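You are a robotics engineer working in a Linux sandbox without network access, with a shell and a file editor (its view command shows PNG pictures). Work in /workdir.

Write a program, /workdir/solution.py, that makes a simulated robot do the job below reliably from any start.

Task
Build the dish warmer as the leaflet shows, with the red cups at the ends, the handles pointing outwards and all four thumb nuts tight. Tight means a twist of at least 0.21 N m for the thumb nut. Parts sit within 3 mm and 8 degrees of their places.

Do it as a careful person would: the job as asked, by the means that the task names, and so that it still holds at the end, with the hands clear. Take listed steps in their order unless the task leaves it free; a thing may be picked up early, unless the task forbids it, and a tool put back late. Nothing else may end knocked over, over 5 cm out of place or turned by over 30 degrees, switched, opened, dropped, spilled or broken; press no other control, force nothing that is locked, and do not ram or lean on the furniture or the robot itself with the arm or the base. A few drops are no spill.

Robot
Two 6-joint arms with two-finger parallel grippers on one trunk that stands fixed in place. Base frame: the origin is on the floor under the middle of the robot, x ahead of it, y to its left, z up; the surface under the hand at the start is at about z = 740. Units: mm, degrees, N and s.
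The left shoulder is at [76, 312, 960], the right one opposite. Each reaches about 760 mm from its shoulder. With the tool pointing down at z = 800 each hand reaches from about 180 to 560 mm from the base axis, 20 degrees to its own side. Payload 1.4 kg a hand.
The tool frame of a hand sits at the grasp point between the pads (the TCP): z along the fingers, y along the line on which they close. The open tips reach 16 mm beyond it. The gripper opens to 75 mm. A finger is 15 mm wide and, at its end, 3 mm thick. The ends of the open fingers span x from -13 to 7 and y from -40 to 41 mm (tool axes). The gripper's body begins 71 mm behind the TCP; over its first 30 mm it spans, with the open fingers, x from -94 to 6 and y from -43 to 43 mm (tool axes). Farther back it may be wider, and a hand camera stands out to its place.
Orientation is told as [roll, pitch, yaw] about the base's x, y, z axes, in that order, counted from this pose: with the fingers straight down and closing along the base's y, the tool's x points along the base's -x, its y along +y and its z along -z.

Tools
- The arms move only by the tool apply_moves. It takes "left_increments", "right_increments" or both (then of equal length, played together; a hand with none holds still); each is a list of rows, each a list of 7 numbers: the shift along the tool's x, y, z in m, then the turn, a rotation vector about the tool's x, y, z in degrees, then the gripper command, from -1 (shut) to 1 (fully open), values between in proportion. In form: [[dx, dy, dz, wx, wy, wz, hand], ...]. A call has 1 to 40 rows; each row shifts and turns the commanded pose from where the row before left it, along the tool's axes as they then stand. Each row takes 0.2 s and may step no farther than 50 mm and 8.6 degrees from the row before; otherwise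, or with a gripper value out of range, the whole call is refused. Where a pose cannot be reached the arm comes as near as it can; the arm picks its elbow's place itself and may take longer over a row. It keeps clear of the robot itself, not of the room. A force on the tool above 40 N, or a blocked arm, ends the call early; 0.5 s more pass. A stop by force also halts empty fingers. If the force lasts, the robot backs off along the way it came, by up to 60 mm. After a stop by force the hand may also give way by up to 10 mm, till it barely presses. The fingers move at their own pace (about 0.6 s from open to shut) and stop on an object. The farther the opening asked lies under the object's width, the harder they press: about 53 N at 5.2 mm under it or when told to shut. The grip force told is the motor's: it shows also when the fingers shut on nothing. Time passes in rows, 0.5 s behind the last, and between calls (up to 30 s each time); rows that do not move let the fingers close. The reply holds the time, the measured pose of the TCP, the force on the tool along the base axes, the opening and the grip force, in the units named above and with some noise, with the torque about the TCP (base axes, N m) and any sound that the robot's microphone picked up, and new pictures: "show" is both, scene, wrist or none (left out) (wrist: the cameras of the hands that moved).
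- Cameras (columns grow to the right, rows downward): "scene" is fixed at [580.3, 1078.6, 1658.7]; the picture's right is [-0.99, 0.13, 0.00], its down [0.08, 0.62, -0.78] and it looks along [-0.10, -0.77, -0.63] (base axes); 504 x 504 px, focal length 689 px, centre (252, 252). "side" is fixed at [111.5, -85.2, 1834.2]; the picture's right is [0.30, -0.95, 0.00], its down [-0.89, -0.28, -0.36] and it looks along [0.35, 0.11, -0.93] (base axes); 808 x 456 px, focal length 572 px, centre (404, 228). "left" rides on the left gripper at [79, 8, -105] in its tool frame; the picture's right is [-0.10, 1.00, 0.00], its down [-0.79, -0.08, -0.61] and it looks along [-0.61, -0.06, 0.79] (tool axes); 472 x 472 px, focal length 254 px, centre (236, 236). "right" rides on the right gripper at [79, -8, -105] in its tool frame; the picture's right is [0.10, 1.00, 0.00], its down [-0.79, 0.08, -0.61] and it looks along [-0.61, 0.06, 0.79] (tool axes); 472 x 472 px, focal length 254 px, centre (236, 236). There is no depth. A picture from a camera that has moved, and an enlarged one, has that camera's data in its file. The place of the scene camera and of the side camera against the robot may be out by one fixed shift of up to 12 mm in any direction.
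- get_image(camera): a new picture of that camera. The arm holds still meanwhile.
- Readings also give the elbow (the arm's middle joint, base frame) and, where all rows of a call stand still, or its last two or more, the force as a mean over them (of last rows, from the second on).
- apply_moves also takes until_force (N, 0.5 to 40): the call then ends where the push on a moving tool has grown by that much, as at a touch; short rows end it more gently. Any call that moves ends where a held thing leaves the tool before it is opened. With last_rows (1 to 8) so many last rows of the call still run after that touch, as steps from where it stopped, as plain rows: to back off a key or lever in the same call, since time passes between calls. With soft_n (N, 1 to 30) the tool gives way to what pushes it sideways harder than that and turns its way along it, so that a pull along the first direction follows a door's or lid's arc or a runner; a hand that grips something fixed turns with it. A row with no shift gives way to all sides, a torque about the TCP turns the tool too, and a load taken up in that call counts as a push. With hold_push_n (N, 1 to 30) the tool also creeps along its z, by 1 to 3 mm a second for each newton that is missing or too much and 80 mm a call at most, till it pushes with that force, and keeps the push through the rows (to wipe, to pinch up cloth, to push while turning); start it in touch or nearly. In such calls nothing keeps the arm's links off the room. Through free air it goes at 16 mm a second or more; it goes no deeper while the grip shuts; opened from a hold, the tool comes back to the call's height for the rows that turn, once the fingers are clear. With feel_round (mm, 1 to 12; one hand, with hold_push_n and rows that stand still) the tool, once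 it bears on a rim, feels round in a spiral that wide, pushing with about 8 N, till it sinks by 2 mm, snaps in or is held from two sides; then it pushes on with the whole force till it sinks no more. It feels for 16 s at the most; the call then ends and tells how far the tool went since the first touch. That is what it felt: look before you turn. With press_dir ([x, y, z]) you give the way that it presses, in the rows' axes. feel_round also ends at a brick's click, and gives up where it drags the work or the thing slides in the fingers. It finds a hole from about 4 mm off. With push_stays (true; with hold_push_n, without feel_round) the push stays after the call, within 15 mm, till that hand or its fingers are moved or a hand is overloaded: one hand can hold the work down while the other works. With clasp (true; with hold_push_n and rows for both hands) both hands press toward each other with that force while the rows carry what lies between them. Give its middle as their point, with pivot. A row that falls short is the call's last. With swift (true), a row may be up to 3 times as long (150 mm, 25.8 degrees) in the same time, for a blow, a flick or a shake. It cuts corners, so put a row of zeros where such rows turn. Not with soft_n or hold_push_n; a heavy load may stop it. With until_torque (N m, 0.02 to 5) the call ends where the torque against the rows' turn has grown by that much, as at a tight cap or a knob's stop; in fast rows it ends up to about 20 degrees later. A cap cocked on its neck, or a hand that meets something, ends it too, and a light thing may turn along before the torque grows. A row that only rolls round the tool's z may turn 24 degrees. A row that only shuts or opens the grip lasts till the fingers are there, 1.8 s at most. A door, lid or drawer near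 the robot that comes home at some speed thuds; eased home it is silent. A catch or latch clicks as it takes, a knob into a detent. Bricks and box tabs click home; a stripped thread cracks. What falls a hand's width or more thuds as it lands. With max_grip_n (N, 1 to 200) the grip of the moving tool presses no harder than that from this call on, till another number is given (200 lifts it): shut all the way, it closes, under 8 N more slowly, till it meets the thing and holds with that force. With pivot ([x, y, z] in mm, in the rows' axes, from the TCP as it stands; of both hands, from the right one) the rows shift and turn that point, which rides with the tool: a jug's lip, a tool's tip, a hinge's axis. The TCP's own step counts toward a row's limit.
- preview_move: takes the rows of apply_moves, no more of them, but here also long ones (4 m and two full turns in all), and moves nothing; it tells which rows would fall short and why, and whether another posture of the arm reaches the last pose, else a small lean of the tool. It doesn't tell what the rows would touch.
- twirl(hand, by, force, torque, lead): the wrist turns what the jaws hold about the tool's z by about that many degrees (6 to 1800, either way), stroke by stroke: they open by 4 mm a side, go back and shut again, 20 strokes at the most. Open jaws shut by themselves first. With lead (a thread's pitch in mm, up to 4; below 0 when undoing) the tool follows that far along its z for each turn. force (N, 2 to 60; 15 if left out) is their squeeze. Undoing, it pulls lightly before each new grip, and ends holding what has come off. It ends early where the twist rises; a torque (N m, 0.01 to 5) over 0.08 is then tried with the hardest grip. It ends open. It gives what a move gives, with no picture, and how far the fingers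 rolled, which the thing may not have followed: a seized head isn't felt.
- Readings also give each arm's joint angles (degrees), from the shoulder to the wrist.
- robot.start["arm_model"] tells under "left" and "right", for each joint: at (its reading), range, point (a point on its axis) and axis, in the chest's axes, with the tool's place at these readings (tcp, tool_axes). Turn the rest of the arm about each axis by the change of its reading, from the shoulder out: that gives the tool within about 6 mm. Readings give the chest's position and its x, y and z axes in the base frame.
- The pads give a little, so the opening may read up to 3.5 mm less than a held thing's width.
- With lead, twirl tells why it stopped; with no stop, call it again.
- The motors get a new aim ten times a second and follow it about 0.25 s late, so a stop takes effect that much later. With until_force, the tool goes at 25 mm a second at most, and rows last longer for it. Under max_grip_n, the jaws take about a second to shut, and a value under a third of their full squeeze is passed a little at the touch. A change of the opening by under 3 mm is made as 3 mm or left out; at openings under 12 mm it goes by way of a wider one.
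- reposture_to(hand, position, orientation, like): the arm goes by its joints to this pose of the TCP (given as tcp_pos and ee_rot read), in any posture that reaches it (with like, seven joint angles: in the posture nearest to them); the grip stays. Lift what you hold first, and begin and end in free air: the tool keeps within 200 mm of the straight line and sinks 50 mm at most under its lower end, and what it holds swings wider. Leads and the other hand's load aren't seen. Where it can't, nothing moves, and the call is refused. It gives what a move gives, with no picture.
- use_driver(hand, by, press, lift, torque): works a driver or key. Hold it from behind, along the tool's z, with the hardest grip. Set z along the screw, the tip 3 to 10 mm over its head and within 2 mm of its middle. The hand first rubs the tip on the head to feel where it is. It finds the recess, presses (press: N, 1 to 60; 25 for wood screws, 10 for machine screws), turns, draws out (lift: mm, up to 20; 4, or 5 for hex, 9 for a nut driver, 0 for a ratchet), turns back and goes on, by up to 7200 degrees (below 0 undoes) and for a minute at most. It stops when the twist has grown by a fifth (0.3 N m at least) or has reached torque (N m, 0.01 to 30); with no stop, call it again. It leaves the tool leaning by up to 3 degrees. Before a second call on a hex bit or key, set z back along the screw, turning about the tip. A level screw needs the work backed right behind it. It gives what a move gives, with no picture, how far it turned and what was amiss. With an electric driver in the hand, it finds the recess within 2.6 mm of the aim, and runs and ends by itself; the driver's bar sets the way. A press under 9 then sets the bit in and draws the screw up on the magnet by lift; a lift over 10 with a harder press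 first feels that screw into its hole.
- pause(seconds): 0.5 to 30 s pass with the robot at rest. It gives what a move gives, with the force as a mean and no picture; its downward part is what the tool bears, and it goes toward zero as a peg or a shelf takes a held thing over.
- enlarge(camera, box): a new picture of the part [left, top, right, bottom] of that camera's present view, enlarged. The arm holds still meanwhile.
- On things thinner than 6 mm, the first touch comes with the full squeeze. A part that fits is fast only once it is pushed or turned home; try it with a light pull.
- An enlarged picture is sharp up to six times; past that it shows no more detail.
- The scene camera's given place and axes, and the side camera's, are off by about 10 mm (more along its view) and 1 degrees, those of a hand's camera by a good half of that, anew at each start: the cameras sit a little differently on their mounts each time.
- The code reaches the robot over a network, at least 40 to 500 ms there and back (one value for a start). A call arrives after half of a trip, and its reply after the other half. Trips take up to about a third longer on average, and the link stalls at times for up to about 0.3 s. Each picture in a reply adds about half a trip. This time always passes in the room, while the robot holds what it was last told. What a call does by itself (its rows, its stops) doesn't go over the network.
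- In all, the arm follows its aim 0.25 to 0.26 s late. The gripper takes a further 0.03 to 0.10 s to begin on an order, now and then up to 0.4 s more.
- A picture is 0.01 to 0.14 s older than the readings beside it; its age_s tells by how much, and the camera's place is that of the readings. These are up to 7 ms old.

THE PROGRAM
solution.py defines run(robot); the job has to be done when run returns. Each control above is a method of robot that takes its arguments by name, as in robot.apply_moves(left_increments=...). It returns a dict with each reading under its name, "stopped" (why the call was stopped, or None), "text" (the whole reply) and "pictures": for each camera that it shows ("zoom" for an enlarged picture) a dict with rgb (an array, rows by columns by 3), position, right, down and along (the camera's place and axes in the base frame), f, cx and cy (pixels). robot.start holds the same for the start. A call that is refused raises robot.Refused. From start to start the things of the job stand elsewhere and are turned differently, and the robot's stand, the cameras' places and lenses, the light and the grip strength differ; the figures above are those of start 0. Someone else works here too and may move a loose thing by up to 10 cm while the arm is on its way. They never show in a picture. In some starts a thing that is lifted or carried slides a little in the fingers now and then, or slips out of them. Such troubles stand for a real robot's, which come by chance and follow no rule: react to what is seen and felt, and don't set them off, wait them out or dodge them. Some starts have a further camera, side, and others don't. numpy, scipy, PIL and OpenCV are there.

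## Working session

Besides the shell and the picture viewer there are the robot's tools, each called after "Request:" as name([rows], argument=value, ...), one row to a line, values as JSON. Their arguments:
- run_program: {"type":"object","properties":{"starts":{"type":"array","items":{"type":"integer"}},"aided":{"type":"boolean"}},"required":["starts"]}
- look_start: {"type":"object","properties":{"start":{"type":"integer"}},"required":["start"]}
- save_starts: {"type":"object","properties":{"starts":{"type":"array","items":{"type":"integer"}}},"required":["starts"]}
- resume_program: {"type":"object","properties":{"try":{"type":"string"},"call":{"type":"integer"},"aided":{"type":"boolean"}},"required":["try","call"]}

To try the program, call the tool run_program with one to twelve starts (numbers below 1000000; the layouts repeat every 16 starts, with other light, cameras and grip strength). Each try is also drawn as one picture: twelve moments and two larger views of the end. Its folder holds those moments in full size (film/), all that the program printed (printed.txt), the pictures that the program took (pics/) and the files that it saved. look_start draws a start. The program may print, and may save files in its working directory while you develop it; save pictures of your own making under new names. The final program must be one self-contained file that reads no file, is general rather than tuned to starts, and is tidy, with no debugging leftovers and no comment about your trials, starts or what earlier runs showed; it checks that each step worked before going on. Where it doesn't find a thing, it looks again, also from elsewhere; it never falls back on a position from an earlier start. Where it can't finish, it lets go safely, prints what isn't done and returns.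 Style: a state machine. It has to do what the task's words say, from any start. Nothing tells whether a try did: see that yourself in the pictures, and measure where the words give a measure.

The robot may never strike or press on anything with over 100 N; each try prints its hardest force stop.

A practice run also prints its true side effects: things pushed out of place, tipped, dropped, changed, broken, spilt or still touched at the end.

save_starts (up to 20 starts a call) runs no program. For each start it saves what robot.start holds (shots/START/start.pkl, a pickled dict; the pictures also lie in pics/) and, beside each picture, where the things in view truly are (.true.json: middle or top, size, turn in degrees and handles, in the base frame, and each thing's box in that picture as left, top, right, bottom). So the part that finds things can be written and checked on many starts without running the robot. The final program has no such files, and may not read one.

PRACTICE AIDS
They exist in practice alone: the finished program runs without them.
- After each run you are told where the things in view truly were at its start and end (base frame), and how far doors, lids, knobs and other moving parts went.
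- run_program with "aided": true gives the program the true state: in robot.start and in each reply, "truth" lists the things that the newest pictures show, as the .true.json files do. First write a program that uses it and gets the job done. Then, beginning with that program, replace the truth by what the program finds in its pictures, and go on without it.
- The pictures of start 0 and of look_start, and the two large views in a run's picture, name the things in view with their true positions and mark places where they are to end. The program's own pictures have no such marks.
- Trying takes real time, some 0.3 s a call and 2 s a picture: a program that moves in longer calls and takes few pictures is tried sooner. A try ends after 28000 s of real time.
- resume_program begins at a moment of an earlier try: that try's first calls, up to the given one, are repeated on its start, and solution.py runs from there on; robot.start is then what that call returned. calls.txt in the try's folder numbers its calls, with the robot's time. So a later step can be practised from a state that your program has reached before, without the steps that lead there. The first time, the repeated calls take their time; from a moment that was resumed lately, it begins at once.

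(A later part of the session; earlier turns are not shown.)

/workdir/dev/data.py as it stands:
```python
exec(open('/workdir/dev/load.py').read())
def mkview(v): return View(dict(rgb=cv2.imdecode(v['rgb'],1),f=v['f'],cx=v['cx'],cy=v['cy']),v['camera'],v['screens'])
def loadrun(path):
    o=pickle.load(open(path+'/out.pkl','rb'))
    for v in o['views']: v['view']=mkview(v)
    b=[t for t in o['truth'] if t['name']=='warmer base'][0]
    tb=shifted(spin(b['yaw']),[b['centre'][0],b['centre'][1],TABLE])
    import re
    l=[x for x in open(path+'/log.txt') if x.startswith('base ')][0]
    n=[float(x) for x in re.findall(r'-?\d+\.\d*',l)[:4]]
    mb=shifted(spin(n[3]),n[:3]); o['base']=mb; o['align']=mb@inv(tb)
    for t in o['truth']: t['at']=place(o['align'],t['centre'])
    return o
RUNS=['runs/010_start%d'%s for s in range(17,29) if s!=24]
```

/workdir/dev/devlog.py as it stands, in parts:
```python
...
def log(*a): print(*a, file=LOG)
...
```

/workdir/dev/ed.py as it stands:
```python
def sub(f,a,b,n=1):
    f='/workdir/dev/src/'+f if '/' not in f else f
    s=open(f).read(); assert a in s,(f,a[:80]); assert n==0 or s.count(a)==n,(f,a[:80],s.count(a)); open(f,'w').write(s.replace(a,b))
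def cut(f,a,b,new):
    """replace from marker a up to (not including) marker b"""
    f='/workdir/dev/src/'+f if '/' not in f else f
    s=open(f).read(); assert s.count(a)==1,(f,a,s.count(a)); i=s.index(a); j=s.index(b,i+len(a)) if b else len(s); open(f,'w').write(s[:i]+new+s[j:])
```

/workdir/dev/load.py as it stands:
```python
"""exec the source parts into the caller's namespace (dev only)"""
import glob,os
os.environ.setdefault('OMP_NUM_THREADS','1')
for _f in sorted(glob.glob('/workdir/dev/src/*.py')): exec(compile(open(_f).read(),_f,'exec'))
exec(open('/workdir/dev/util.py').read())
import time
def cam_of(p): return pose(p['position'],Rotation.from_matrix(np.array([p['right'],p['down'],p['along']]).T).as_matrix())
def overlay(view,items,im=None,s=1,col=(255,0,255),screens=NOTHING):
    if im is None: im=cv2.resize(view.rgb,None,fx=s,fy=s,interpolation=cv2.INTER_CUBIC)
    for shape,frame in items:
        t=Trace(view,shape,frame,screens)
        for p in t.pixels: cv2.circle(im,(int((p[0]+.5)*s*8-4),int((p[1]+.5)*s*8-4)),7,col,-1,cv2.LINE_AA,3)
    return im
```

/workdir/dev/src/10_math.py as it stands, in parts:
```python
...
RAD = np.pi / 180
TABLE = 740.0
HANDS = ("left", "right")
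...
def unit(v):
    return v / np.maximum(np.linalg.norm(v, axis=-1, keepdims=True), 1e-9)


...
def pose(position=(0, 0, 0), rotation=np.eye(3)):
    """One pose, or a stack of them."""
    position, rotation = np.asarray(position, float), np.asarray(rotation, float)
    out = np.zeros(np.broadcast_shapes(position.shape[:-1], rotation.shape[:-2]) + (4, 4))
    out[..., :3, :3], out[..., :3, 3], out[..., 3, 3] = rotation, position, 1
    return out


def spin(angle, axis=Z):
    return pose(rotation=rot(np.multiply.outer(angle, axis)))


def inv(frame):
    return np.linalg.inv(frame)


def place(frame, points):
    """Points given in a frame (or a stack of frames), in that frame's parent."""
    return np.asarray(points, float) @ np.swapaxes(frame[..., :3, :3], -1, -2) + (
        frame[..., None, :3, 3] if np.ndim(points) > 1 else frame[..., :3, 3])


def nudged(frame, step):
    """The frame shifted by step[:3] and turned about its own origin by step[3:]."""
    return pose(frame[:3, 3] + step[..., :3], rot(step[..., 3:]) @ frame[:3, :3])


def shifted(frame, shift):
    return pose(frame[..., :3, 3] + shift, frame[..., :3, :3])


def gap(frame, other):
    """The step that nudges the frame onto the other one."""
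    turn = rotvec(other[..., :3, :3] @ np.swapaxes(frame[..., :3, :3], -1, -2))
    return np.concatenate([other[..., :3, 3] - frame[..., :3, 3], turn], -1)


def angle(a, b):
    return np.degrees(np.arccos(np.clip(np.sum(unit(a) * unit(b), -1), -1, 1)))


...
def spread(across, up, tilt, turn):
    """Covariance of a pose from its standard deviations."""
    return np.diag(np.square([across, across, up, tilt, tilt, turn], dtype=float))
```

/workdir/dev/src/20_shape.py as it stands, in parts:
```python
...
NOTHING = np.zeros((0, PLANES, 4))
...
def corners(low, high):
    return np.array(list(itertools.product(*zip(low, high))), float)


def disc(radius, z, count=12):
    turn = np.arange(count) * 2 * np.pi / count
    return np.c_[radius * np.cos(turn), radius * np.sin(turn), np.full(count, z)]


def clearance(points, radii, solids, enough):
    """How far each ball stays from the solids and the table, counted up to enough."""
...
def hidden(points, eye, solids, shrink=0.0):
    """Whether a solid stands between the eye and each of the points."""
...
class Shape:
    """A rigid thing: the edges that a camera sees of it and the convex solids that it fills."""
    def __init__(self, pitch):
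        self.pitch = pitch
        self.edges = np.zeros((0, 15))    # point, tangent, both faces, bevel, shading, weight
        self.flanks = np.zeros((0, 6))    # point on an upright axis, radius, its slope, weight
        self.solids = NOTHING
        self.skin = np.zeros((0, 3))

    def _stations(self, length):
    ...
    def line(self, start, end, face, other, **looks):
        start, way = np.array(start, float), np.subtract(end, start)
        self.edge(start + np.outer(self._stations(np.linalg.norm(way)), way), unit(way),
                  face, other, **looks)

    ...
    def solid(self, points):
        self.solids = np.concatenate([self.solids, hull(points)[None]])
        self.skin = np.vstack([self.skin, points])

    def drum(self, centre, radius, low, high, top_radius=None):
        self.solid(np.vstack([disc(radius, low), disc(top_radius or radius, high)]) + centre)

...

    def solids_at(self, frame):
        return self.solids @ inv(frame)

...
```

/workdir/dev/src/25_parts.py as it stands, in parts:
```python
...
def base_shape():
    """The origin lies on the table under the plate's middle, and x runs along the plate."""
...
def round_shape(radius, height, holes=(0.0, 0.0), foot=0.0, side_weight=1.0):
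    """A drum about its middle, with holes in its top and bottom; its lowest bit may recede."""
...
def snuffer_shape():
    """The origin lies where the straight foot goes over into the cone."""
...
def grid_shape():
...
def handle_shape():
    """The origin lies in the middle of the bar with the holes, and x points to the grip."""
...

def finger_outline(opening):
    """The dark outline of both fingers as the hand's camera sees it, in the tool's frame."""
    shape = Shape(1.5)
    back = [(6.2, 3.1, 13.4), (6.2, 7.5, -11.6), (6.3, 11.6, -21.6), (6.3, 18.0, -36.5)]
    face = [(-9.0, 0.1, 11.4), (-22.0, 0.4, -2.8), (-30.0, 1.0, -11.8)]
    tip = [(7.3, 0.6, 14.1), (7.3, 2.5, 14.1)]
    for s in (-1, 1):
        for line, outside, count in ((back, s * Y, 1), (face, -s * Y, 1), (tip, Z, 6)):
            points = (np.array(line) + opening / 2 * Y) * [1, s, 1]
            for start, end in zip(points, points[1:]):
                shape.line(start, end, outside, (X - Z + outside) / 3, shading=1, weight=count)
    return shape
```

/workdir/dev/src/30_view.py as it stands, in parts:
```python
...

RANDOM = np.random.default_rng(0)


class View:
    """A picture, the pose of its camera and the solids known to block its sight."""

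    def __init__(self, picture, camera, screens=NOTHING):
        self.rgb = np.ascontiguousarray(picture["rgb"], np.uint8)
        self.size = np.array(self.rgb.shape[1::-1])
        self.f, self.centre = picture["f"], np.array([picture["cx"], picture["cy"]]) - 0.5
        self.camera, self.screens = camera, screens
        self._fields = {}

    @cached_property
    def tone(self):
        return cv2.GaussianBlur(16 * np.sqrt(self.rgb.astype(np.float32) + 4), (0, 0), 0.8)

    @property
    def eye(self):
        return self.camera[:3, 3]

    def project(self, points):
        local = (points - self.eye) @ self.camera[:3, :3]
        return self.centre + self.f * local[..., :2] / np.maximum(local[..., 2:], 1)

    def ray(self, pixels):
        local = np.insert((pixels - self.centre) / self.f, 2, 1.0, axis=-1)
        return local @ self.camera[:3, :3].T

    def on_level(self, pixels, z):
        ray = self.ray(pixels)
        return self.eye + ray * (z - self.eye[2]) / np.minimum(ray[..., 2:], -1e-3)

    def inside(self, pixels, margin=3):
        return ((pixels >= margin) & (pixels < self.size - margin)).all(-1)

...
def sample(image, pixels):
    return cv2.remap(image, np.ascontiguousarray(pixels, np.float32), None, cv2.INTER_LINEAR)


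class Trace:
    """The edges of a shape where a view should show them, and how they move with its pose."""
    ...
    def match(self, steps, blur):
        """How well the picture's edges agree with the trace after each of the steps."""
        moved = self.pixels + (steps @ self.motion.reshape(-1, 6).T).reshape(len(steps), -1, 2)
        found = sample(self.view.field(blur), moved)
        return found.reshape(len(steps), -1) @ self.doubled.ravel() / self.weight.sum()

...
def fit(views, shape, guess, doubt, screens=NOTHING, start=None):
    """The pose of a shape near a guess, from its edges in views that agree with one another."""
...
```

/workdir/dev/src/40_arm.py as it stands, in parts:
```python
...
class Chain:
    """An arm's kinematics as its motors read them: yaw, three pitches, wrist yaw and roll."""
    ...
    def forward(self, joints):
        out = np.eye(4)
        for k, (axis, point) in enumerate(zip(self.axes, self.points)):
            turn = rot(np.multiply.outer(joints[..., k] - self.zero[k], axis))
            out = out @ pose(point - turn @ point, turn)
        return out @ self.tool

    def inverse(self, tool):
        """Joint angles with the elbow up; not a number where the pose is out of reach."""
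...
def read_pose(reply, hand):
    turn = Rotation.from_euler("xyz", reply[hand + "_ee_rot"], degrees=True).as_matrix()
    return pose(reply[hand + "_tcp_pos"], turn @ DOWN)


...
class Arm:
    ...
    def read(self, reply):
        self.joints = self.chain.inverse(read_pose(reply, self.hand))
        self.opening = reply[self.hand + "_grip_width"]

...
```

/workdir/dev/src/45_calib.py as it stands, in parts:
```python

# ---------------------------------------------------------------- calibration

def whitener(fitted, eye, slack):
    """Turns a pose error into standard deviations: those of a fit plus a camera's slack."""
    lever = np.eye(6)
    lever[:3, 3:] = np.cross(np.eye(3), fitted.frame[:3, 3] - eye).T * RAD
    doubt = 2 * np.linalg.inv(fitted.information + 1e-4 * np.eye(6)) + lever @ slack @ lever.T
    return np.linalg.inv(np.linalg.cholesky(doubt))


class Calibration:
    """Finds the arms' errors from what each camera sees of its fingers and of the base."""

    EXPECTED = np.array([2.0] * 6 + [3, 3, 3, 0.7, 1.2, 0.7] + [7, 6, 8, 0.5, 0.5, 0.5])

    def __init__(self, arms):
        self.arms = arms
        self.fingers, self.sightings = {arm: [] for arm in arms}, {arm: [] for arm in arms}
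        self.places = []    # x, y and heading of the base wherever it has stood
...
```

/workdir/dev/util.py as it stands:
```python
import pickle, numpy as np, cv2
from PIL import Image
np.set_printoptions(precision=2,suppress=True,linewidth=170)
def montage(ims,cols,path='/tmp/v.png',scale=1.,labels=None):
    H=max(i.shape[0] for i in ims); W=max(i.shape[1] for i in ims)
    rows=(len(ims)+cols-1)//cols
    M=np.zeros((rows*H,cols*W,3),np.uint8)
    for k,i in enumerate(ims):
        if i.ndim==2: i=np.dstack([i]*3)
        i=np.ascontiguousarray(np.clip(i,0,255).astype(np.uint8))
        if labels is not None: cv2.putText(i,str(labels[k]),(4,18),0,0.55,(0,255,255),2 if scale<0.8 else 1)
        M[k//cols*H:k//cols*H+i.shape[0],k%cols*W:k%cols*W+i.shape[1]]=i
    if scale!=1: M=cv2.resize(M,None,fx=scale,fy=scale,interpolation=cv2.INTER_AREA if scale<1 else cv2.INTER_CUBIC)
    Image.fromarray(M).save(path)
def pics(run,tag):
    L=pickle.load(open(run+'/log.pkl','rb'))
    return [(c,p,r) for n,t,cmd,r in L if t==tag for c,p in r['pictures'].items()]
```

```bash
cd /workdir; cat > /tmp/e.py <<'E'
exec(open('/workdir/dev/ed.py').read())
sub('20_shape.py','''    def solids_at(self, frame):''','''    @cached_property
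    def patches(self):
        """Points on the surface, a little way in from its edges, and their normals."""
        point, a, b = self.edges[:, :3], self.edges[:, 6:9], self.edges[:, 9:12]
        inset, cosine = 1.6 + self.edges[:, 12:13], np.sum(a * b, 1, keepdims=True)
        crease = cosine[:, 0] < 0.9
        out = disc(1, 0)
        flank = self.flanks[:, None, :3] + self.flanks[:, None, 3:4] * out
        return (np.vstack([(point + inset * unit(cosine * a - b))[crease],
                           (point + inset * unit(cosine * b - a))[crease], *flank]),
                np.vstack([a[crease], b[crease], np.tile(out, (len(flank), 1))]))

    def solids_at(self, frame):''')
sub('30_view.py','''RANDOM = np.random.default_rng(0)
''','''RANDOM = np.random.default_rng(0)

# The range of each colour in log(red / green), log(blue / green) and log(green).
COLOURS = {
    "red": ((0.42, -0.52, 0), (3, 0.2, 6)),
    "blue": ((-0.9, -0.05, 0), (0.12, 3, 6)),
    "green": ((-0.9, -0.6, 0), (0.0, -0.12, 6)),
    "white": ((-0.12, -0.31, 4.6), (0.16, 0.1, 6)),
    "black": ((-0.05, -0.36, 0), (0.26, 0.1, 4.75)),
    "brass": ((-0.1, -5, 0), (0.8, -0.82, 6)),
    "brown": ((0.46, -0.8, 0), (0.9, -0.3, 6)),
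    "pale": ((0.03, -0.52, 4.4), (0.29, -0.25, 6)),
}
''')
sub('30_view.py','''    @property
    def eye(self):''','''    def coloured(self, colour):
        logs = np.log(cv2.GaussianBlur(self.rgb, (0, 0), 0.8).astype(np.float32) + 4)
        return cv2.inRange(cv2.transform(logs, np.array([[1, -1, 0], [0, -1, 1], [0, 1, 0]])),
                           *COLOURS[colour])

    @property
    def eye(self):''')
E
python3 /tmp/e.py; cat > dev/src/35_find.py <<'E'


# ---------------------------------------------------------------- finding parts

@dataclass(eq=False)
class Kind:
    name: str
    shape: Shape
    colour: str
    count: int
    rests: list             # how it may rest: a tilt about its x, and the headings worth trying
    lean: float = 8.0       # how far it may lean beyond that

    def resting(self):
        """Its resting poses over the origin of the table."""
        for tilt, headings in self.rests:
            frame = spin(tilt, X)
            frame[2, 3] = TABLE - place(frame, self.shape.skin)[:, 2].min()
            yield from spin(np.array(headings, float)) @ frame


def lit_patches(view, shape, frame, screens=NOTHING):
    """The patches of a shape that face the lamps and the camera."""
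    points, normals = place(frame, shape.patches[0]), shape.patches[1] @ frame[:3, :3].T
    keep = (normals[:, 2] > 0.6) & (np.sum(normals * unit(view.eye - points), 1) > 0.2)
    points = points[keep & view.inside(view.project(points))]
    points = points[::len(points) // 60 + 1]
    return points[~hidden(points, view.eye, np.concatenate([view.screens, screens]))]


def scan(view, kind, mask):
    """Resting poses at which the colours and edges of a view suggest a part, the best first."""
    shape, found = kind.shape, []
    size = np.ptp(shape.skin, axis=0).max()
    stride = 2 if size < 100 else 3 if size < 200 else 5
    rows, columns = np.nonzero(cv2.dilate(mask, np.ones((5, 5)))[::stride, ::stride])
    pixels = np.c_[columns, rows] * stride
    cell = max(70, size / 2)
    for rest in kind.resting():
        tops = place(rest, shape.patches[0])[shape.patches[1] @ rest[2, :3] > 0.6]
        mark = tops[np.linalg.norm(tops - tops.mean(0), axis=1).argmin()]
        spots = view.on_level(pixels, mark[2] + 4) - mark
        spots = spots[(spots[:, 0] > 130) & (spots[:, 0] < 800) & (abs(spots[:, 1]) < 660)]
        cells = (spots[:, :2] // cell) @ [1, 1000]
        for steps in (spots[cells == key] for key in np.unique(cells)):
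            middle = steps.mean(0)
            trace = Trace(view, shape, shifted(rest, middle), most=70)
            if len(trace.keep) < 12:
                continue
            score = trace.match(np.c_[steps - middle, 0 * steps], stride)
            score *= min(1, len(trace.keep) / 35)
            for _ in range(2):
                best = score.argmax()
                found.append((score[best], shifted(rest, steps[best])))
                score[np.linalg.norm(steps - steps[best], axis=1) < 25] = -1
    chosen = []
    for score, frame in sorted(found, key=lambda item: -item[0])[:300]:
        near = [other for other in chosen if np.linalg.norm(gap(frame, other)[:3]) < size / 2]
        if score > 0.13 and len(near) < 3 and all(
                np.linalg.norm(gap(frame, other)[3:]) > 20 for other in near):
            chosen.append(frame)
    return chosen[:4 + 3 * kind.count]
E
cat > /tmp/a.py <<'E'
exec(open('/workdir/dev/data.py').read())
def every(step,upto=360): return range(0,upto,step)
K=[Kind('base',base_shape(),'green',1,[(0,every(6))],1),
Kind('red',round_shape(23.5,20,(20.6,0)),'red',2,[(0,[0])]),Kind('blue',round_shape(23.5,20,(20.6,0)),'blue',2,[(0,[0])]),
Kind('light',round_shape(19,16),'white',4,[(0,[0])]),Kind('pillar',round_shape(10,55,(4.5,4.5)),'white',4,[(0,[0]),(90,every(12,180))]),
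Kind('nut',round_shape(15,14,(4.5,4.5),4),'brass',4,[(0,[0]),(25,every(60))]),Kind('snuffer',snuffer_shape(),'brass',1,[(0,[0]),(90,every(20))]),
Kind('handle',handle_shape(),'brown',2,[(0,every(8))]),Kind('grid',grid_shape(),'black',1,[(0,every(4,180))],1)]
o=loadrun(RUNS[2]); VV=[v['view'] for v in o['views'] if v['tag']=='survey']; ims=[]
for V in [VV[k] for k in (0,1,2,3,6,7)]:
    im=V.rgb.copy()
    for k in K:
        t=time.time(); m=V.coloured(k.colour); c=scan(V,k,m); t1=time.time()-t; out=[]
        for f in c:
            F=fit([V],k.shape,f,spread(3,4,k.lean,4)); P=lit_patches(V,k.shape,F.frame); cs=sample(m,V.project(P)[None]).mean()/255 if len(P) else 0
            if F.support>.4 and cs>.4: out.append('%.2f/%.2f/%.2f'%(F.support,F.seen,cs))
            if F.support>.5 and cs>.5: overlay(V,[(k.shape,F.frame)],im,col=tuple(int(x) for x in np.random.default_rng(K.index(k)).integers(0,2,3)*255))
        if c: print(k.name,len(c),'%.2fs %.2fs'%(t1,time.time()-t),*out[:7])
    ims.append(im); print()
montage(ims,3)
E
python3 /tmp/a.py
```

```text
base 7 0.69s 0.75s 0.83/0.79/0.91 0.63/0.79/0.80 0.40/0.78/0.63
red 1 0.01s 0.01s
light 14 0.04s 0.08s 0.64/1.00/0.47 0.42/1.00/1.00 0.44/1.00/1.00 0.44/1.00/0.75 0.56/1.00/0.73 0.47/1.00/0.76
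pillar 16 0.72s 0.78s 0.80/0.93/1.00 0.54/1.00/0.98 0.58/1.00/0.40
nut 16 0.64s 0.68s
snuffer 7 0.83s 0.85s
handle 10 0.52s 0.57s
grid 6 0.58s 0.63s 0.93/0.92/0.67

red 1 0.01s 0.02s 0.78/1.00/1.00
blue 2 0.01s 0.02s 0.79/1.00/1.00 0.83/1.00/0.55
light 7 0.01s 0.04s 0.87/1.00/1.00 0.84/1.00/1.00 0.82/1.00/1.00 0.62/1.00/0.79 0.42/1.00/0.42
pillar 16 0.33s 0.39s 0.90/1.00/1.00 0.88/1.00/1.00 0.79/0.93/1.00 0.84/1.00/0.98 0.43/1.00/0.71 0.44/1.00/0.79
nut 16 0.16s 0.20s
snuffer 7 0.27s 0.29s
handle 7 0.26s 0.30s
grid 7 0.43s 0.49s

base 6 0.35s 0.41s 0.82/0.73/0.85 0.54/0.71/0.69
red 4 0.01s 0.03s 0.83/1.00/1.00 0.71/1.00/0.98
blue 1 0.00s 0.01s 0.81/1.00/1.00
light 4 0.01s 0.02s 0.90/1.00/1.00 0.88/0.74/1.00
pillar 16 0.30s 0.35s 0.81/1.00/0.99 0.43/0.67/1.00 0.43/0.56/1.00
nut 16 0.78s 0.82s 0.72/0.24/0.71
snuffer 7 0.82s 0.84s
handle 10 0.72s 0.77s
grid 7 0.41s 0.46s 0.91/0.92/0.66

base 3 0.16s 0.19s
blue 1 0.00s 0.01s 0.81/1.00/1.00
light 4 0.01s 0.02s 0.89/1.00/1.00 0.88/1.00/1.00
pillar 14 0.20s 0.25s 0.88/1.00/1.00 0.87/1.00/1.00 0.42/1.00/0.69
nut 2 0.06s 0.07s
snuffer 2 0.16s 0.17s
grid 6 0.24s 0.28s

base 3 0.19s 0.22s
red 1 0.01s 0.01s
blue 10 0.02s 0.06s 0.44/1.00/0.84 0.49/1.00/1.00 0.42/1.00/0.68 0.51/1.00/1.00 0.48/1.00/0.69 0.40/0.54/0.86 0.46/1.00/0.90
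light 4 0.01s 0.02s
pillar 16 0.22s 0.27s
nut 16 0.26s 0.31s 0.71/1.00/0.89 0.62/1.00/0.86 0.63/1.00/1.00 0.58/1.00/0.81 0.58/1.00/0.86 0.63/1.00/0.76 0.43/1.00/0.57
snuffer 7 0.42s 0.45s 0.93/1.00/0.83 0.71/1.00/0.90 0.54/1.00/0.63 0.47/1.00/0.75 0.50/0.99/0.61 0.53/1.00/0.61 0.53/1.00/0.85
handle 7 0.41s 0.45s 0.91/1.00/1.00 0.51/1.00/0.64
grid 6 0.21s 0.25s

base 7 0.45s 0.51s 0.51/0.82/0.75
red 9 0.02s 0.06s
blue 1 0.00s 0.01s
light 16 0.03s 0.09s 0.62/1.00/0.62 0.44/1.00/1.00 0.59/1.00/0.75
pillar 16 0.64s 0.69s 0.61/1.00/0.68 0.59/1.00/0.70 0.65/1.00/0.49 0.59/1.00/1.00 0.61/1.00/1.00 0.43/1.00/0.99
nut 16 0.72s 0.78s 0.75/1.00/0.89 0.66/1.00/0.57 0.66/1.00/0.68 0.74/1.00/0.96 0.59/0.91/0.79 0.69/0.94/0.78
snuffer 7 0.86s 0.88s
handle 10 0.75s 0.81s 0.87/0.98/0.99
grid 7 0.51s 0.57s 0.93/0.92/0.73
```

View /tmp/v.png

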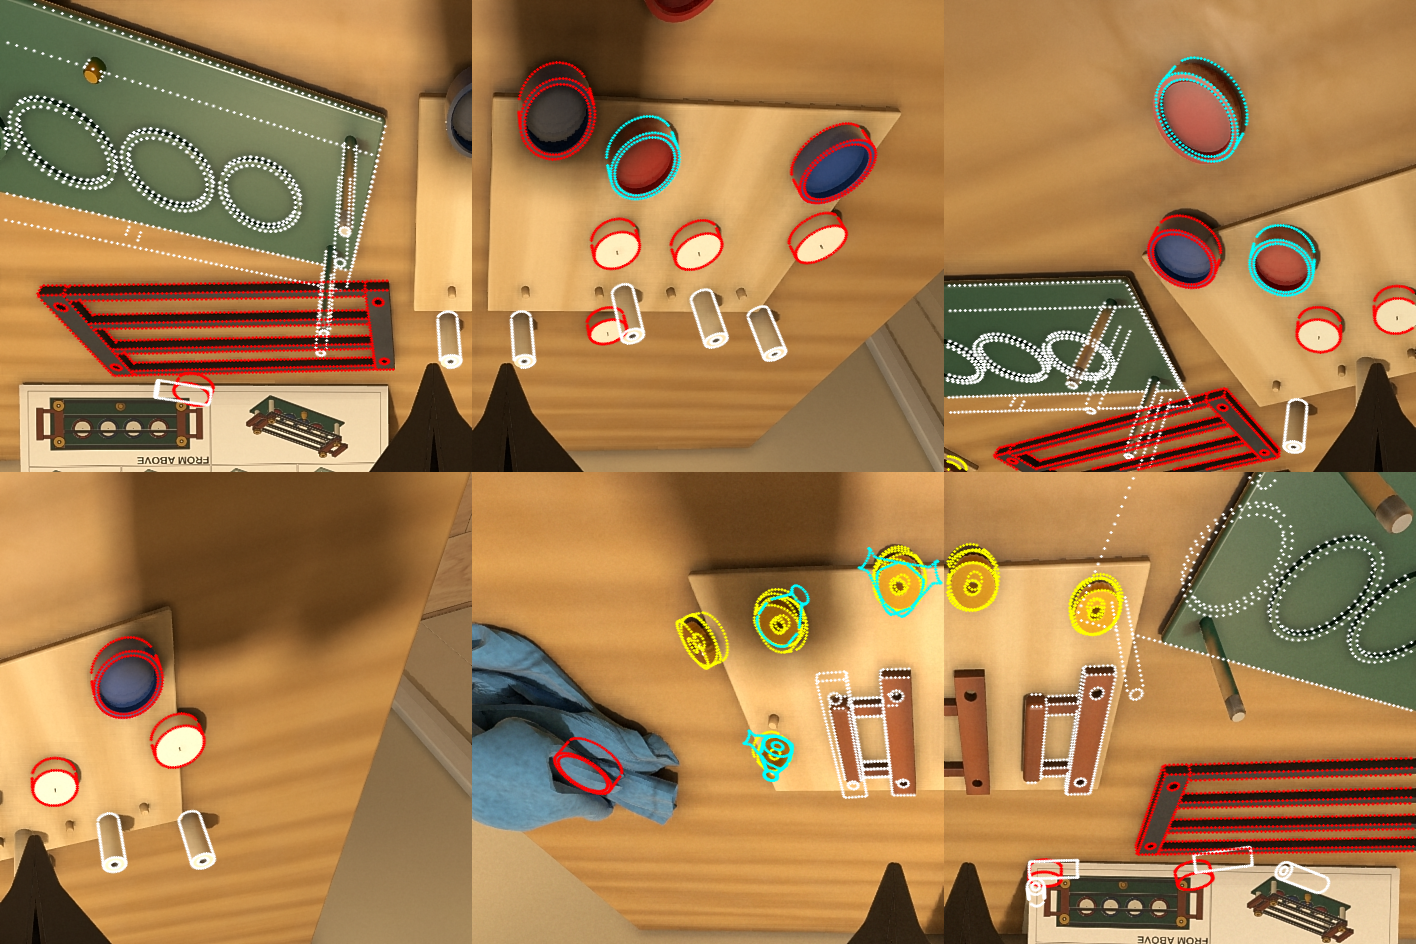

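```bash
cd /workdir; cat > /tmp/a.py <<'E'
exec(open('/workdir/dev/data.py').read())
ims=[]
for r in (RUNS[0],RUNS[2],RUNS[5],RUNS[7]):
  o=loadrun(r); VV=[v['view'] for v in o['views'] if v['tag']=='survey']
  for ks,y0 in (((0,1,2,3,4,5),180),((6,7,8,9,10,11),-500)):
    gx,gy=np.meshgrid(np.arange(400,660,.8),np.arange(y0,y0+370,.8),indexing='ij'); P=place(o['align'],np.c_[gx.ravel(),gy.ravel(),0*gx.ravel()+748])
    st=[]
    for k in ks:
        V=VV[k]; p=V.project(P); im=sample(V.rgb,p.reshape(*gx.shape,2)).astype(float); ok=V.inside(p).reshape(gx.shape)&(im.sum(2)>100); im[~ok]=np.nan; st.append(im)
    im=np.nan_to_num(np.nanmedian(st,0)).astype(np.uint8)
    for x in range(400,660,50): cv2.putText(im,str(x),(0,int((x-400)/.8)+4),0,.35,(255,255,0)); 
    for y in range(y0+20,y0+370,50): cv2.putText(im,'|%d'%y,(int((y-y0)/.8),10),0,.35,(255,255,0))
    ims.append(im)
montage(ims[::2][:3]+ims[1::2][:3],3)
E
python3 /tmp/a.py 2>/dev/null
```

```text
(no output)
```

View /tmp/v.png

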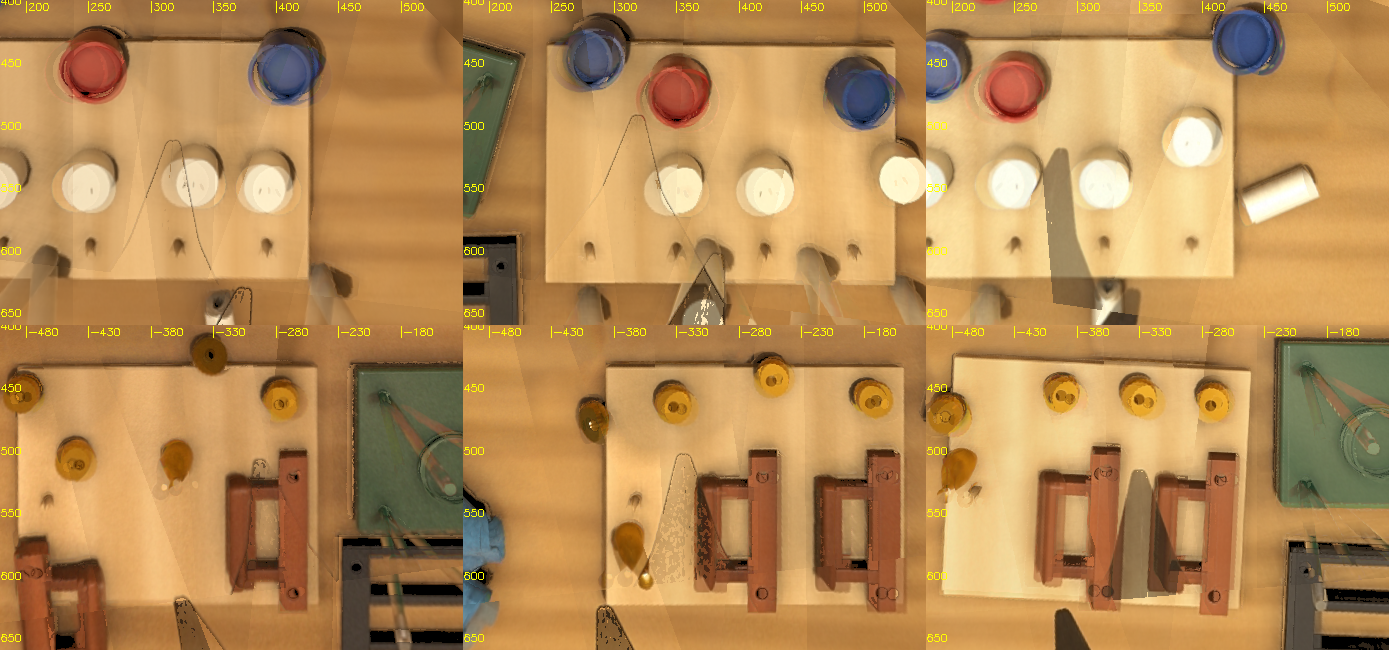

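```bash
cd /workdir; cat > /tmp/e.py <<'E'
exec(open('/workdir/dev/ed.py').read())
sub('25_parts.py','''def finger_outline(''','''def board_shape(length, pegs):
    """One of the boards that the parts are laid out on; the origin lies in its top."""
    shape = Shape(5.0)
    shape.solid(corners((-95, -length / 2, -8), (95, length / 2, 0)))
    for s in (-1, 1):
        shape.line((95 * s, -length / 2, 0), (95 * s, length / 2, 0), Z, s * X, shading=1)
        shape.line((-95, s * length / 2, 0), (95, s * length / 2, 0), Z, s * Y, shading=1)
    for peg in np.array(pegs, float):
        shape.flank(peg, 3.5, 10, 3.5, weight=2)
        shape.drum(peg, 4.5, 0, 12)
    return shape


def finger_outline(''')
cut('45_calib.py','def whitener(','class Calibration','')
sub('45_calib.py','''# ---------------------------------------------------------------- calibration
''','''# ---------------------------------------------------------------- calibration
''')
open('dev/src/30_view.py','a').write('''

def about(eye, frame, slack):
    """The doubt about where a camera sees a thing, from the doubt about the camera's pose."""
    lever = np.eye(6)
    lever[:3, 3:] = np.cross(np.eye(3), frame[:3, 3] - eye).T * RAD
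    return lever @ slack @ lever.T


def whitener(fitted, eye, slack):
    """Turns a pose error into standard deviations: those of a fit plus a camera's slack."""
    doubt = 2 * np.linalg.inv(fitted.information + 1e-4 * np.eye(6)) + about(eye, fitted.frame, slack)
    return np.linalg.inv(np.linalg.cholesky(doubt))


def best_fit(view, shape, guess, doubt, screens=NOTHING, tries=3):
    """The best of a fit that starts at the guess and of some that search round it."""
    fits = [fit([view], shape, guess, doubt, screens, start)
            for start in [guess] + [None] * (tries - 1)]
    return max(fits, key=lambda fitted: fitted.support * min(1, 0.5 + fitted.seen))
''')
open('dev/src/35_find.py','a').write('''

SLACK = spread(0.7, 0.7, 0.2, 0.2)    # how well the pose of a calibrated camera is known


@dataclass(eq=False)
class Thing:
    kind: Kind
    frame: np.ndarray
    doubt: np.ndarray
    merit: float = 0.0

    @property
    def solids(self):
        return self.kind.shape.solids_at(self.frame)

    @property
    def skin(self):
        return place(self.frame, self.kind.shape.skin)

    def sighted(self, view, screens=NOTHING, tries=3):
        """Fits the thing in a view; the support is cut down where the colour is wrong."""
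        doubt = self.doubt + about(view.eye, self.frame, SLACK)
        fitted = best_fit(view, self.kind.shape, self.frame, doubt, screens, tries)
        patches = lit_patches(view, self.kind.shape, fitted.frame, screens)
        if len(patches) > 3:
            share = sample(view.coloured(self.kind.colour), view.project(patches)[None]).mean() / 255
            fitted.support *= min(1, 0.5 + share)
        return fitted

    def update(self, fitted, eye, slack=SLACK):
        white = whitener(fitted, eye, slack)
        self.doubt = np.linalg.inv(np.linalg.inv(self.doubt) + white.T @ white)
        self.frame = nudged(self.frame, self.doubt @ white.T @ white @ gap(self.frame, fitted.frame))

    def weigh(self, views, screens=NOTHING):
        """Refines the pose in all the views that show it, and notes how well they bear it out."""
        sums = np.array([0.4, 1.0]) * 0.5
        for view in views:
            if view.inside(view.project(self.skin)).any():
                fitted = self.sighted(view, screens, tries=2)
                if fitted.seen > 0.3:
                    sums += fitted.seen ** 2 * np.array([fitted.support, 1])
                    if fitted.support > 0.5:
                        self.update(fitted, view.eye)
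        self.merit = sums[0] / sums[1]

    def overlaps(self, other):
        """Whether the two would have to go through one another."""
        return any((clearance(place(a.frame, a.kind.shape.core) + 1000 * Z, 0,
                              b.kind.shape.solids_at(shifted(b.frame, 1000 * Z)), 0) < -2.5).any()
                   for a, b in ((self, other), (other, self)))


def solids_of(things):
    return np.concatenate([NOTHING] + [thing.solids for thing in things])


def identify(views, kinds, known=()):
    """The things of these kinds that the views show besides the known ones, the surest first."""
    candidates, screens = [], solids_of(known)
    for view, kind in itertools.product(views, kinds):
        for frame in scan(view, kind):
            thing = Thing(kind, frame, spread(4, 4, kind.lean, 5))
            fitted = thing.sighted(view, tries=1)
            if fitted.support > 0.52 and fitted.seen > 0.3:
                thing.update(fitted, view.eye)
                thing.merit = fitted.support * min(1, 0.5 + fitted.seen)
                candidates.append(thing)
    weighed = []
    for thing in sorted(candidates, key=lambda thing: -thing.merit):
        twins = [other for other in weighed if other.kind is thing.kind and other.overlaps(thing)]
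        if len(twins) < 3 and not any(thing.overlaps(other) for other in known):
            thing.weigh(views, screens)
            weighed.append(thing)
    found = []
    for thing in sorted(weighed, key=lambda thing: -thing.merit):
        fellows = sum(other.kind is thing.kind for other in [*known, *found])
        if (thing.merit > 0.52 and fellows < thing.kind.count
                and not any(thing.overlaps(other) for other in found)):
            found.append(thing)
    return found
''')
sub('35_find.py','def scan(view, kind, mask):','def scan(view, kind):')
sub('35_find.py','cv2.dilate(mask, np.ones((5, 5)))[::stride, ::stride])','mask[::stride, ::stride])')
sub('35_find.py','''    rows, columns = np''','''    mask = cv2.dilate(cv2.erode(view.coloured(kind.colour), np.ones((2, 2))), np.ones((5, 5)))
    rows, columns = np''')
sub('30_view.py','''        logs = np.log(cv2.GaussianBlur(self.rgb, (0, 0), 0.8).astype(np.float32) + 4)
        return cv2.inRange(cv2.transform(logs, np.array([[1, -1, 0], [0, -1, 1], [0, 1, 0]])),
                           *COLOURS[colour])
''','''        return cv2.inRange(self.hues, *COLOURS[colour])
''')
sub('30_view.py','''    def coloured(self''','''    @cached_property
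    def hues(self):
        logs = np.log(cv2.GaussianBlur(self.rgb, (0, 0), 0.8).astype(np.float32) + 4)
        return cv2.transform(logs, np.array([[1.0, -1, 0], [0, -1, 1], [0, 1, 0]]))

    def coloured(self''')
sub('20_shape.py','''        self.skin = np.zeros((0, 3))
''','''        self.skin = np.zeros((0, 3))      # the corners of the solids
        self.core = np.zeros((0, 3))      # points well inside them
''')
sub('20_shape.py','''        self.skin = np.vstack([self.skin, points])
''','''        self.skin = np.vstack([self.skin, points])
        middle = np.mean(points, 0)
        self.core = np.vstack([self.core, middle, middle + 0.7 * (points[::len(points) // 8] - middle)])
''')
E
python3 /tmp/e.py; cat > dev/kinds.py <<'E'
def every(step,upto=360): return range(0,upto,step)
K=[Kind('base',base_shape(),'green',1,[(0,every(6))],1),
Kind('red',round_shape(23.5,20,(20.6,0)),'red',2,[(0,[0])]),Kind('blue',round_shape(23.5,20,(20.6,0)),'blue',2,[(0,[0])]),
Kind('light',round_shape(19,16),'white',4,[(0,[0])]),Kind('pillar',round_shape(10,55,(4.5,4.5)),'white',4,[(0,[0]),(90,every(15,180))]),
Kind('nut',round_shape(14.5,14,(4.5,4.5),4),'brass',4,[(0,[0]),(25,every(60))]),Kind('snuffer',snuffer_shape(),'brass',1,[(0,[0]),(90,every(24))]),
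Kind('handle',handle_shape(),'brown',2,[(0,every(9))],4),Kind('grid',grid_shape(),'black',1,[(0,every(4,180))],1),
Kind('lboard',board_shape(280,[(69,y,0) for y in (-105,-35,35,105)]),'pale',1,[(0,range(-20,21,5))],.5),Kind('rboard',board_shape(240,[(11,-96,0)]),'pale',1,[(0,range(-20,21,5))],.5)]
E
cat > dev/t_find.py <<'E'
exec(open('/workdir/dev/data.py').read()); exec(open('/workdir/dev/kinds.py').read())
import sys
NM={'base':'warmer base','red':'candle cup','blue':'candle cup','light':'tea light','pillar':'china pillar','handle':'wooden handle','grid':'top grid'}
for i in map(int,sys.argv[1:]):
    o=loadrun(RUNS[i]); VV=[v['view'] for v in o['views'] if v['tag']=='survey']
    t=time.time(); base=Thing(K[0],o['base'],spread(1,1,1,1)); F=identify(VV,K[1:],[base]); s='%s %.0fs n=%d: '%(RUNS[i][-2:],time.time()-t,len(F))
    for k in K[1:]:
        s+=k.name[:3]
        for f in F:
            if f.kind is k:
                s+=' %.2f'%f.merit
                if k.name in NM:
                    c=place(f.frame,(f.kind.shape.skin.min(0)+f.kind.shape.skin.max(0))/2); d=min(np.linalg.norm(t['at']-c) for t in o['truth'] if t['name']==NM[k.name])
                    if d>3: s+='(%.0fmm)'%d
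                a=angle(f.frame[:3,2],Z)
                if a>4: s+='/%.0f'%a
        s+=' | '
    print(s,flush=True); pickle.dump([(K.index(f.kind),f.frame,f.merit) for f in F],open('/tmp/found%d.pkl'%i,'wb'))
E
(python3 dev/t_find.py 0 1 2 3 4 & python3 dev/t_find.py 5 6 7 8 9 10; wait)
```

```text
22 22s n=22: red 0.73(6mm) 0.56(4mm)/6 | blu 0.72(5mm) 0.69(4mm)/15 | lig 0.79 0.79(3mm) 0.78 0.77(4mm) | pil 0.81(4mm)/90 0.80/90 0.76(4mm) 0.72(4mm)/89 | nut 0.74/9 0.73/9 0.73/9 0.72/7 | snu 0.85 | han 0.84(6mm) 0.84(6mm) | gri 0.84 | lbo 0.74 | rbo 0.78 | 
17 22s n=22: red 0.79(6mm) 0.78(3mm) | blu 0.75(6mm) 0.70(4mm) | lig 0.83(6mm) 0.82(5mm) 0.80(5mm) 0.80(6mm) | pil 0.78 0.76(4mm) 0.71(4mm)/90 0.70 | nut 0.70/8 0.68/9 0.66/27 0.63/7 | snu 0.81 | han 0.78(6mm) 0.75(6mm)/7 | gri 0.82(3mm) | lbo 0.72 | rbo 0.68 | 
23 21s n=21: red 0.79(6mm) 0.75(7mm) | blu 0.76(7mm)/13 0.69(7mm) | lig 0.83(6mm) 0.81(6mm) 0.80(6mm) 0.78(6mm) | pil 0.80(5mm) 0.78(9mm) 0.76(5mm) 0.76(17mm) | nut 0.69 0.64/14 0.63/6 0.63/10 | snu 0.78 | han 0.76(7mm) 0.67(6mm)/9 | gri 0.68(25mm) | lbo 0.78 | rbo | 
18 21s n=21: red 0.72(5mm) 0.69 | blu 0.73(6mm) 0.67 | lig 0.80(3mm) 0.79(3mm) 0.79(4mm) 0.77(4mm) | pil 0.74 0.73 0.71(3mm) 0.70(4mm) | nut 0.73/10 0.70/8 0.70/8 0.67/8 | snu 0.84 | han 0.83(5mm) 0.78(5mm) | gri 0.81 | lbo 0.67 | rbo | 
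25 19s n=20: red 0.72(8mm) 0.66(9mm)/11 | blu 0.74(9mm) 0.69(7mm) | lig 0.77(5mm) 0.75(4mm) 0.69(4mm) 0.68/17 | pil 0.69(4mm) 0.69 0.67 0.65(7mm) | nut 0.72/8 0.72/9 0.71/10 0.71/7 | snu 0.80/90 | han 0.83(4mm) 0.81(5mm) | gri 0.79 | lbo | rbo | 
19 20s n=21: red 0.77(8mm) 0.70(5mm) | blu 0.77(7mm) 0.74(10mm) | lig 0.80(8mm) 0.80(7mm) 0.80(8mm) 0.58(570mm) | pil 0.80(7mm) 0.78(4mm) 0.75(3mm) 0.72(10mm) | nut 0.72/9 0.70/8 0.70/9 0.59/29 | snu 0.84 | han 0.82(3mm) 0.80(5mm) | gri 0.86 | lbo | rbo 0.72 | 
20 19s n=21: red 0.76(4mm)/15 0.68(6mm) | blu 0.74(6mm) 0.65(7mm) | lig 0.79(3mm) 0.78(4mm) 0.76(4mm) 0.74(3mm) | pil 0.76(4mm)/89 0.73 0.70 0.68 | nut 0.69/5 0.66/5 0.64/11 0.54/26 | snu 0.85 | han 0.84(5mm) 0.82(4mm) | gri 0.82 | lbo | rbo 0.76 | 
26 21s n=22: red 0.73 0.71(7mm) | blu 0.72(7mm) 0.62(6mm)/9 | lig 0.79(4mm) 0.78(4mm) 0.78(4mm) 0.76(4mm) | pil 0.77(5mm)/89 0.74 0.73 0.66(7mm)/89 | nut 0.71/9 0.69/9 0.61/21 0.57/5 | snu 0.82 | han 0.84(5mm) 0.80(7mm) | gri 0.81(4mm) | lbo 0.71 | rbo 0.75 | 
21 19s n=20: red 0.78(8mm) 0.76(8mm) | blu 0.77(8mm) 0.77(7mm) | lig 0.81(5mm) 0.80(4mm) 0.78(5mm) 0.76(4mm) | pil 0.81(7mm)/90 0.73(5mm) 0.73(6mm) 0.72(7mm) | nut 0.74/8 0.72/7 0.71/8 0.70/5 | snu 0.85 | han 0.83(6mm) 0.69(9mm)/7 | gri | lbo | rbo 0.75 | 
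27 21s n=17: red 0.79 0.75 | blu 0.79(6mm)/15 0.78(6mm) | lig 0.84(4mm) 0.80(4mm) 0.78(4mm) 0.69(3mm) | pil 0.82/89 0.79(4mm) 0.79(4mm) 0.76(4mm)/90 | nut | snu 0.78/89 | han 0.82(5mm) 0.79(5mm) | gri 0.83 | lbo | rbo 0.74 | 
28 22s n=20: red 0.80(5mm) | blu 0.80 0.71(7mm)/12 | lig 0.77(7mm) 0.77(7mm) 0.74(3mm) 0.57(481mm)/6 | pil 0.81(7mm) 0.81 0.80(5mm) 0.77 | nut 0.71/8 0.69/9 0.60/23 0.60/25 | snu 0.86 | han 0.84(3mm) 0.82(4mm) | gri 0.75 | lbo | rbo 0.67 | 
```

```bash
cd /workdir; cat > /tmp/a.py <<'E'
exec(open('/workdir/dev/data.py').read()); exec(open('/workdir/dev/kinds.py').read())
for i,k in ((2,9),(4,8),(9,5),(10,1),(7,10)):
    o=loadrun(RUNS[i]); VV=[v['view'] for v in o['views'] if v['tag']=='survey']; kind=K[k]; print(RUNS[i],kind.name)
    F=[Thing(K[a],b,None) for a,b,c in pickle.load(open('/tmp/found%d.pkl'%i,'rb'))]+[Thing(K[0],o['base'],None)]
    C=[]
    for j,V in enumerate(VV):
        for fr in scan(V,kind):
            th=Thing(kind,fr,spread(4,4,kind.lean,5)); f=th.sighted(V,tries=1); th.frame=f.frame
            C.append((f.support,f.seen,j,f.frame[:3,3],[x.kind.name for x in F if x.overlaps(th)]))
    for c in sorted(C,key=lambda c:-c[0]*min(1,.5+c[1]))[:6]: print('  %.2f %.2f'%c[:2],*c[2:])
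    if k==1: print([t['centre'] for t in o['truth'] if 'cup' in t['name'] or 'light' in t['name']])
E
python3 /tmp/a.py
```

```text
runs/010_start19 lboard
  0.94 0.32 11 [ 526.62 -290.79  751.81] ['snuffer', 'handle', 'handle', 'rboard', 'nut', 'nut', 'nut']
  0.73 1.00 1 [534.37 385.32 746.92] ['blue']
  0.75 0.30 4 [611.52  -5.21 754.  ] ['grid']
  0.58 0.56 5 [530.3  378.39 748.89] ['light', 'blue', 'red', 'blue']
  0.49 0.52 6 [ 529.35 -241.36  750.6 ] ['snuffer', 'handle', 'handle', 'rboard', 'nut', 'nut', 'nut']
  0.44 0.54 3 [531.62 415.11 751.01] ['light', 'light', 'light', 'blue', 'blue', 'pillar']
runs/010_start21 grid
  0.46 0.92 0 [708.14  -1.92 748.93] []
  0.40 0.92 7 [708.67   1.22 751.54] []
  0.37 0.92 7 [710.86   1.11 750.28] []
  0.35 0.93 7 [723.03 203.81 748.73] []
  0.35 0.92 0 [707.99 -61.21 750.01] []
  0.30 0.89 0 [778.51  87.3  750.48] []
runs/010_start27 nut
  0.87 0.74 11 [ 446.74 -346.46  750.77] ['rboard']
  0.83 1.00 10 [ 445.79 -346.89  750.24] ['rboard']
  0.81 1.00 11 [ 447.87 -285.47  748.47] ['rboard']
  0.80 1.00 6 [ 431.66 -489.41  740.09] ['rboard']
  0.79 1.00 10 [ 445.86 -347.31  750.59] ['rboard']
  0.79 1.00 8 [ 431.48 -477.69  738.92] ['rboard']
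runs/010_start28 red
  0.92 0.49 2 [354.84 435.79 751.17] []
  0.90 1.00 2 [449.27 358.22 754.76] ['red']
  0.86 1.00 1 [449.3  359.79 755.69] ['red']
  0.85 1.00 5 [449.59 360.02 753.5 ] ['red']
  0.83 0.11 7 [ 579.9  -306.76  755.69] ['handle']
  0.45 1.00 5 [353.26 434.25 753.84] []
[[373.0, 428.0, 750.0], [575.0, 530.0, 755.0], [470.0, 536.0, 756.0], [536.0, 420.0, 756.0], [395.0, 324.0, 750.0], [537.0, 318.0, 756.0], [464.0, 350.0, 758.0], [736.0, 375.0, 748.0]]
runs/010_start25 rboard
  0.80 0.45 10 [ 537.2  -354.95  751.27] ['handle', 'handle', 'nut', 'nut', 'nut']
  0.74 1.00 6 [ 541.93 -356.23  747.04] ['nut', 'nut', 'nut']
  0.63 1.00 2 [525.38 279.33 748.25] ['red', 'blue']
  0.72 0.37 5 [522.43 315.97 752.24] ['light', 'light']
  0.87 0.22 11 [659.39  42.28 750.96] ['grid']
  0.61 0.62 1 [526.72 283.69 748.8 ] ['red', 'blue']
```

```bash
cd /workdir; cat > /tmp/a.py <<'E'
exec(open('/workdir/dev/load.py').read())
import glob
r=sorted(glob.glob('runs/004*'))[0]; L=pickle.load(open(r+'/log.pkl','rb')); print(r,len(L)); n,t,cmd,rep=L[5]; print(n,t,type(cmd),[k for k in rep])
st=pickle.load(open('shots/0/start.pkl','rb')); print(st['arm_model']['left']['range'])
for r in sorted(glob.glob('runs/004*'))[:2]:
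  L=pickle.load(open(r+'/log.pkl','rb')); s=int(r.split('start')[1]); st=pickle.load(open('shots/%d/start.pkl'%(s%16),'rb'))
  for hand in HANDS:
    ch=Chain(st['arm_model'][hand],np.array(st['chest position'])); D=[];T=[]
    for n,t,cmd,rep in L:
        if hand+'_tcp_pos' not in rep or cmd is None: continue
        q=ch.inverse(read_pose(rep,hand)); qc=ch.inverse(cmd[hand]); P=ch.forward(q); J=gap(P,ch.forward(q+0.01*np.eye(6)))/0.01
        tau=J[:,:3]@rep[hand+'_contact_force']/RAD/1000+J[:,3:]@rep[hand+'_wrist_torque']
        D.append(qc-q); T.append(tau)
    D=np.array(D);T=np.array(T); k=abs(D).max(1)<3
    print(hand,k.sum(),[ '%.2f r%.2f'%(np.polyfit(D[k,j],T[k,j],1)[0],np.corrcoef(D[k,j],T[k,j])[0,1]) for j in range(6)])
E
python3 /tmp/a.py
```

```text
runs/004_start0 76
enlarge scene_grid <class 'dict'> ['stopped', 'text', '2.86 times; it has an f, cx and cy of its own', 'truth', 'pictures']
[[-148.0, 173.0], [-88.0, 118.0], [0.0, 0.0], [2.0, 175.0], [-88.0, 88.0], [2.0, 178.0], [-118.0, 118.0]]Traceback (most recent call last):
  File "/tmp/a.py", line 11, in <module>
    q=ch.inverse(read_pose(rep,hand)); qc=ch.inverse(cmd[hand]); P=ch.forward(q); J=gap(P,ch.forward(q+0.01*np.eye(6)))/0.01
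                                          ~~~~~~~~~~^^^^^^^^^^^
  File "/workdir/dev/src/40_arm.py", line 37, in inverse
    moved = tool @ inv(self.tool)
            ~~~~~^~~~~~~~~~~~~~~~
ValueError: setting an array element with a sequence. The requested array has an inhomogeneous shape after 2 dimensions. The detected shape was (2, 3) + inhomogeneous part.
```

```bash
cd /workdir; sed -i 's/qc=ch.inverse(cmd\[hand\])/qc=ch.inverse(pose(*cmd[hand]))/' /tmp/a.py; python3 /tmp/a.py | tail -4
```

```text
left 55 ['-0.28 r-0.34', '0.27 r0.43', '-1.60 r-0.83', '0.50 r0.31', '-0.05 r-0.27', '-0.10 r-0.49']
right 55 ['-0.62 r-0.53', '0.66 r0.90', '-2.31 r-0.90', '1.52 r0.69', '0.02 r0.09', '-0.06 r-0.26']
left 55 ['-0.54 r-0.72', '0.18 r0.36', '-1.72 r-0.84', '0.50 r0.33', '-0.01 r-0.05', '-0.10 r-0.45']
right 55 ['-0.32 r-0.34', '0.63 r0.89', '-2.31 r-0.90', '1.43 r0.66', '0.03 r0.13', '-0.02 r-0.11']
```

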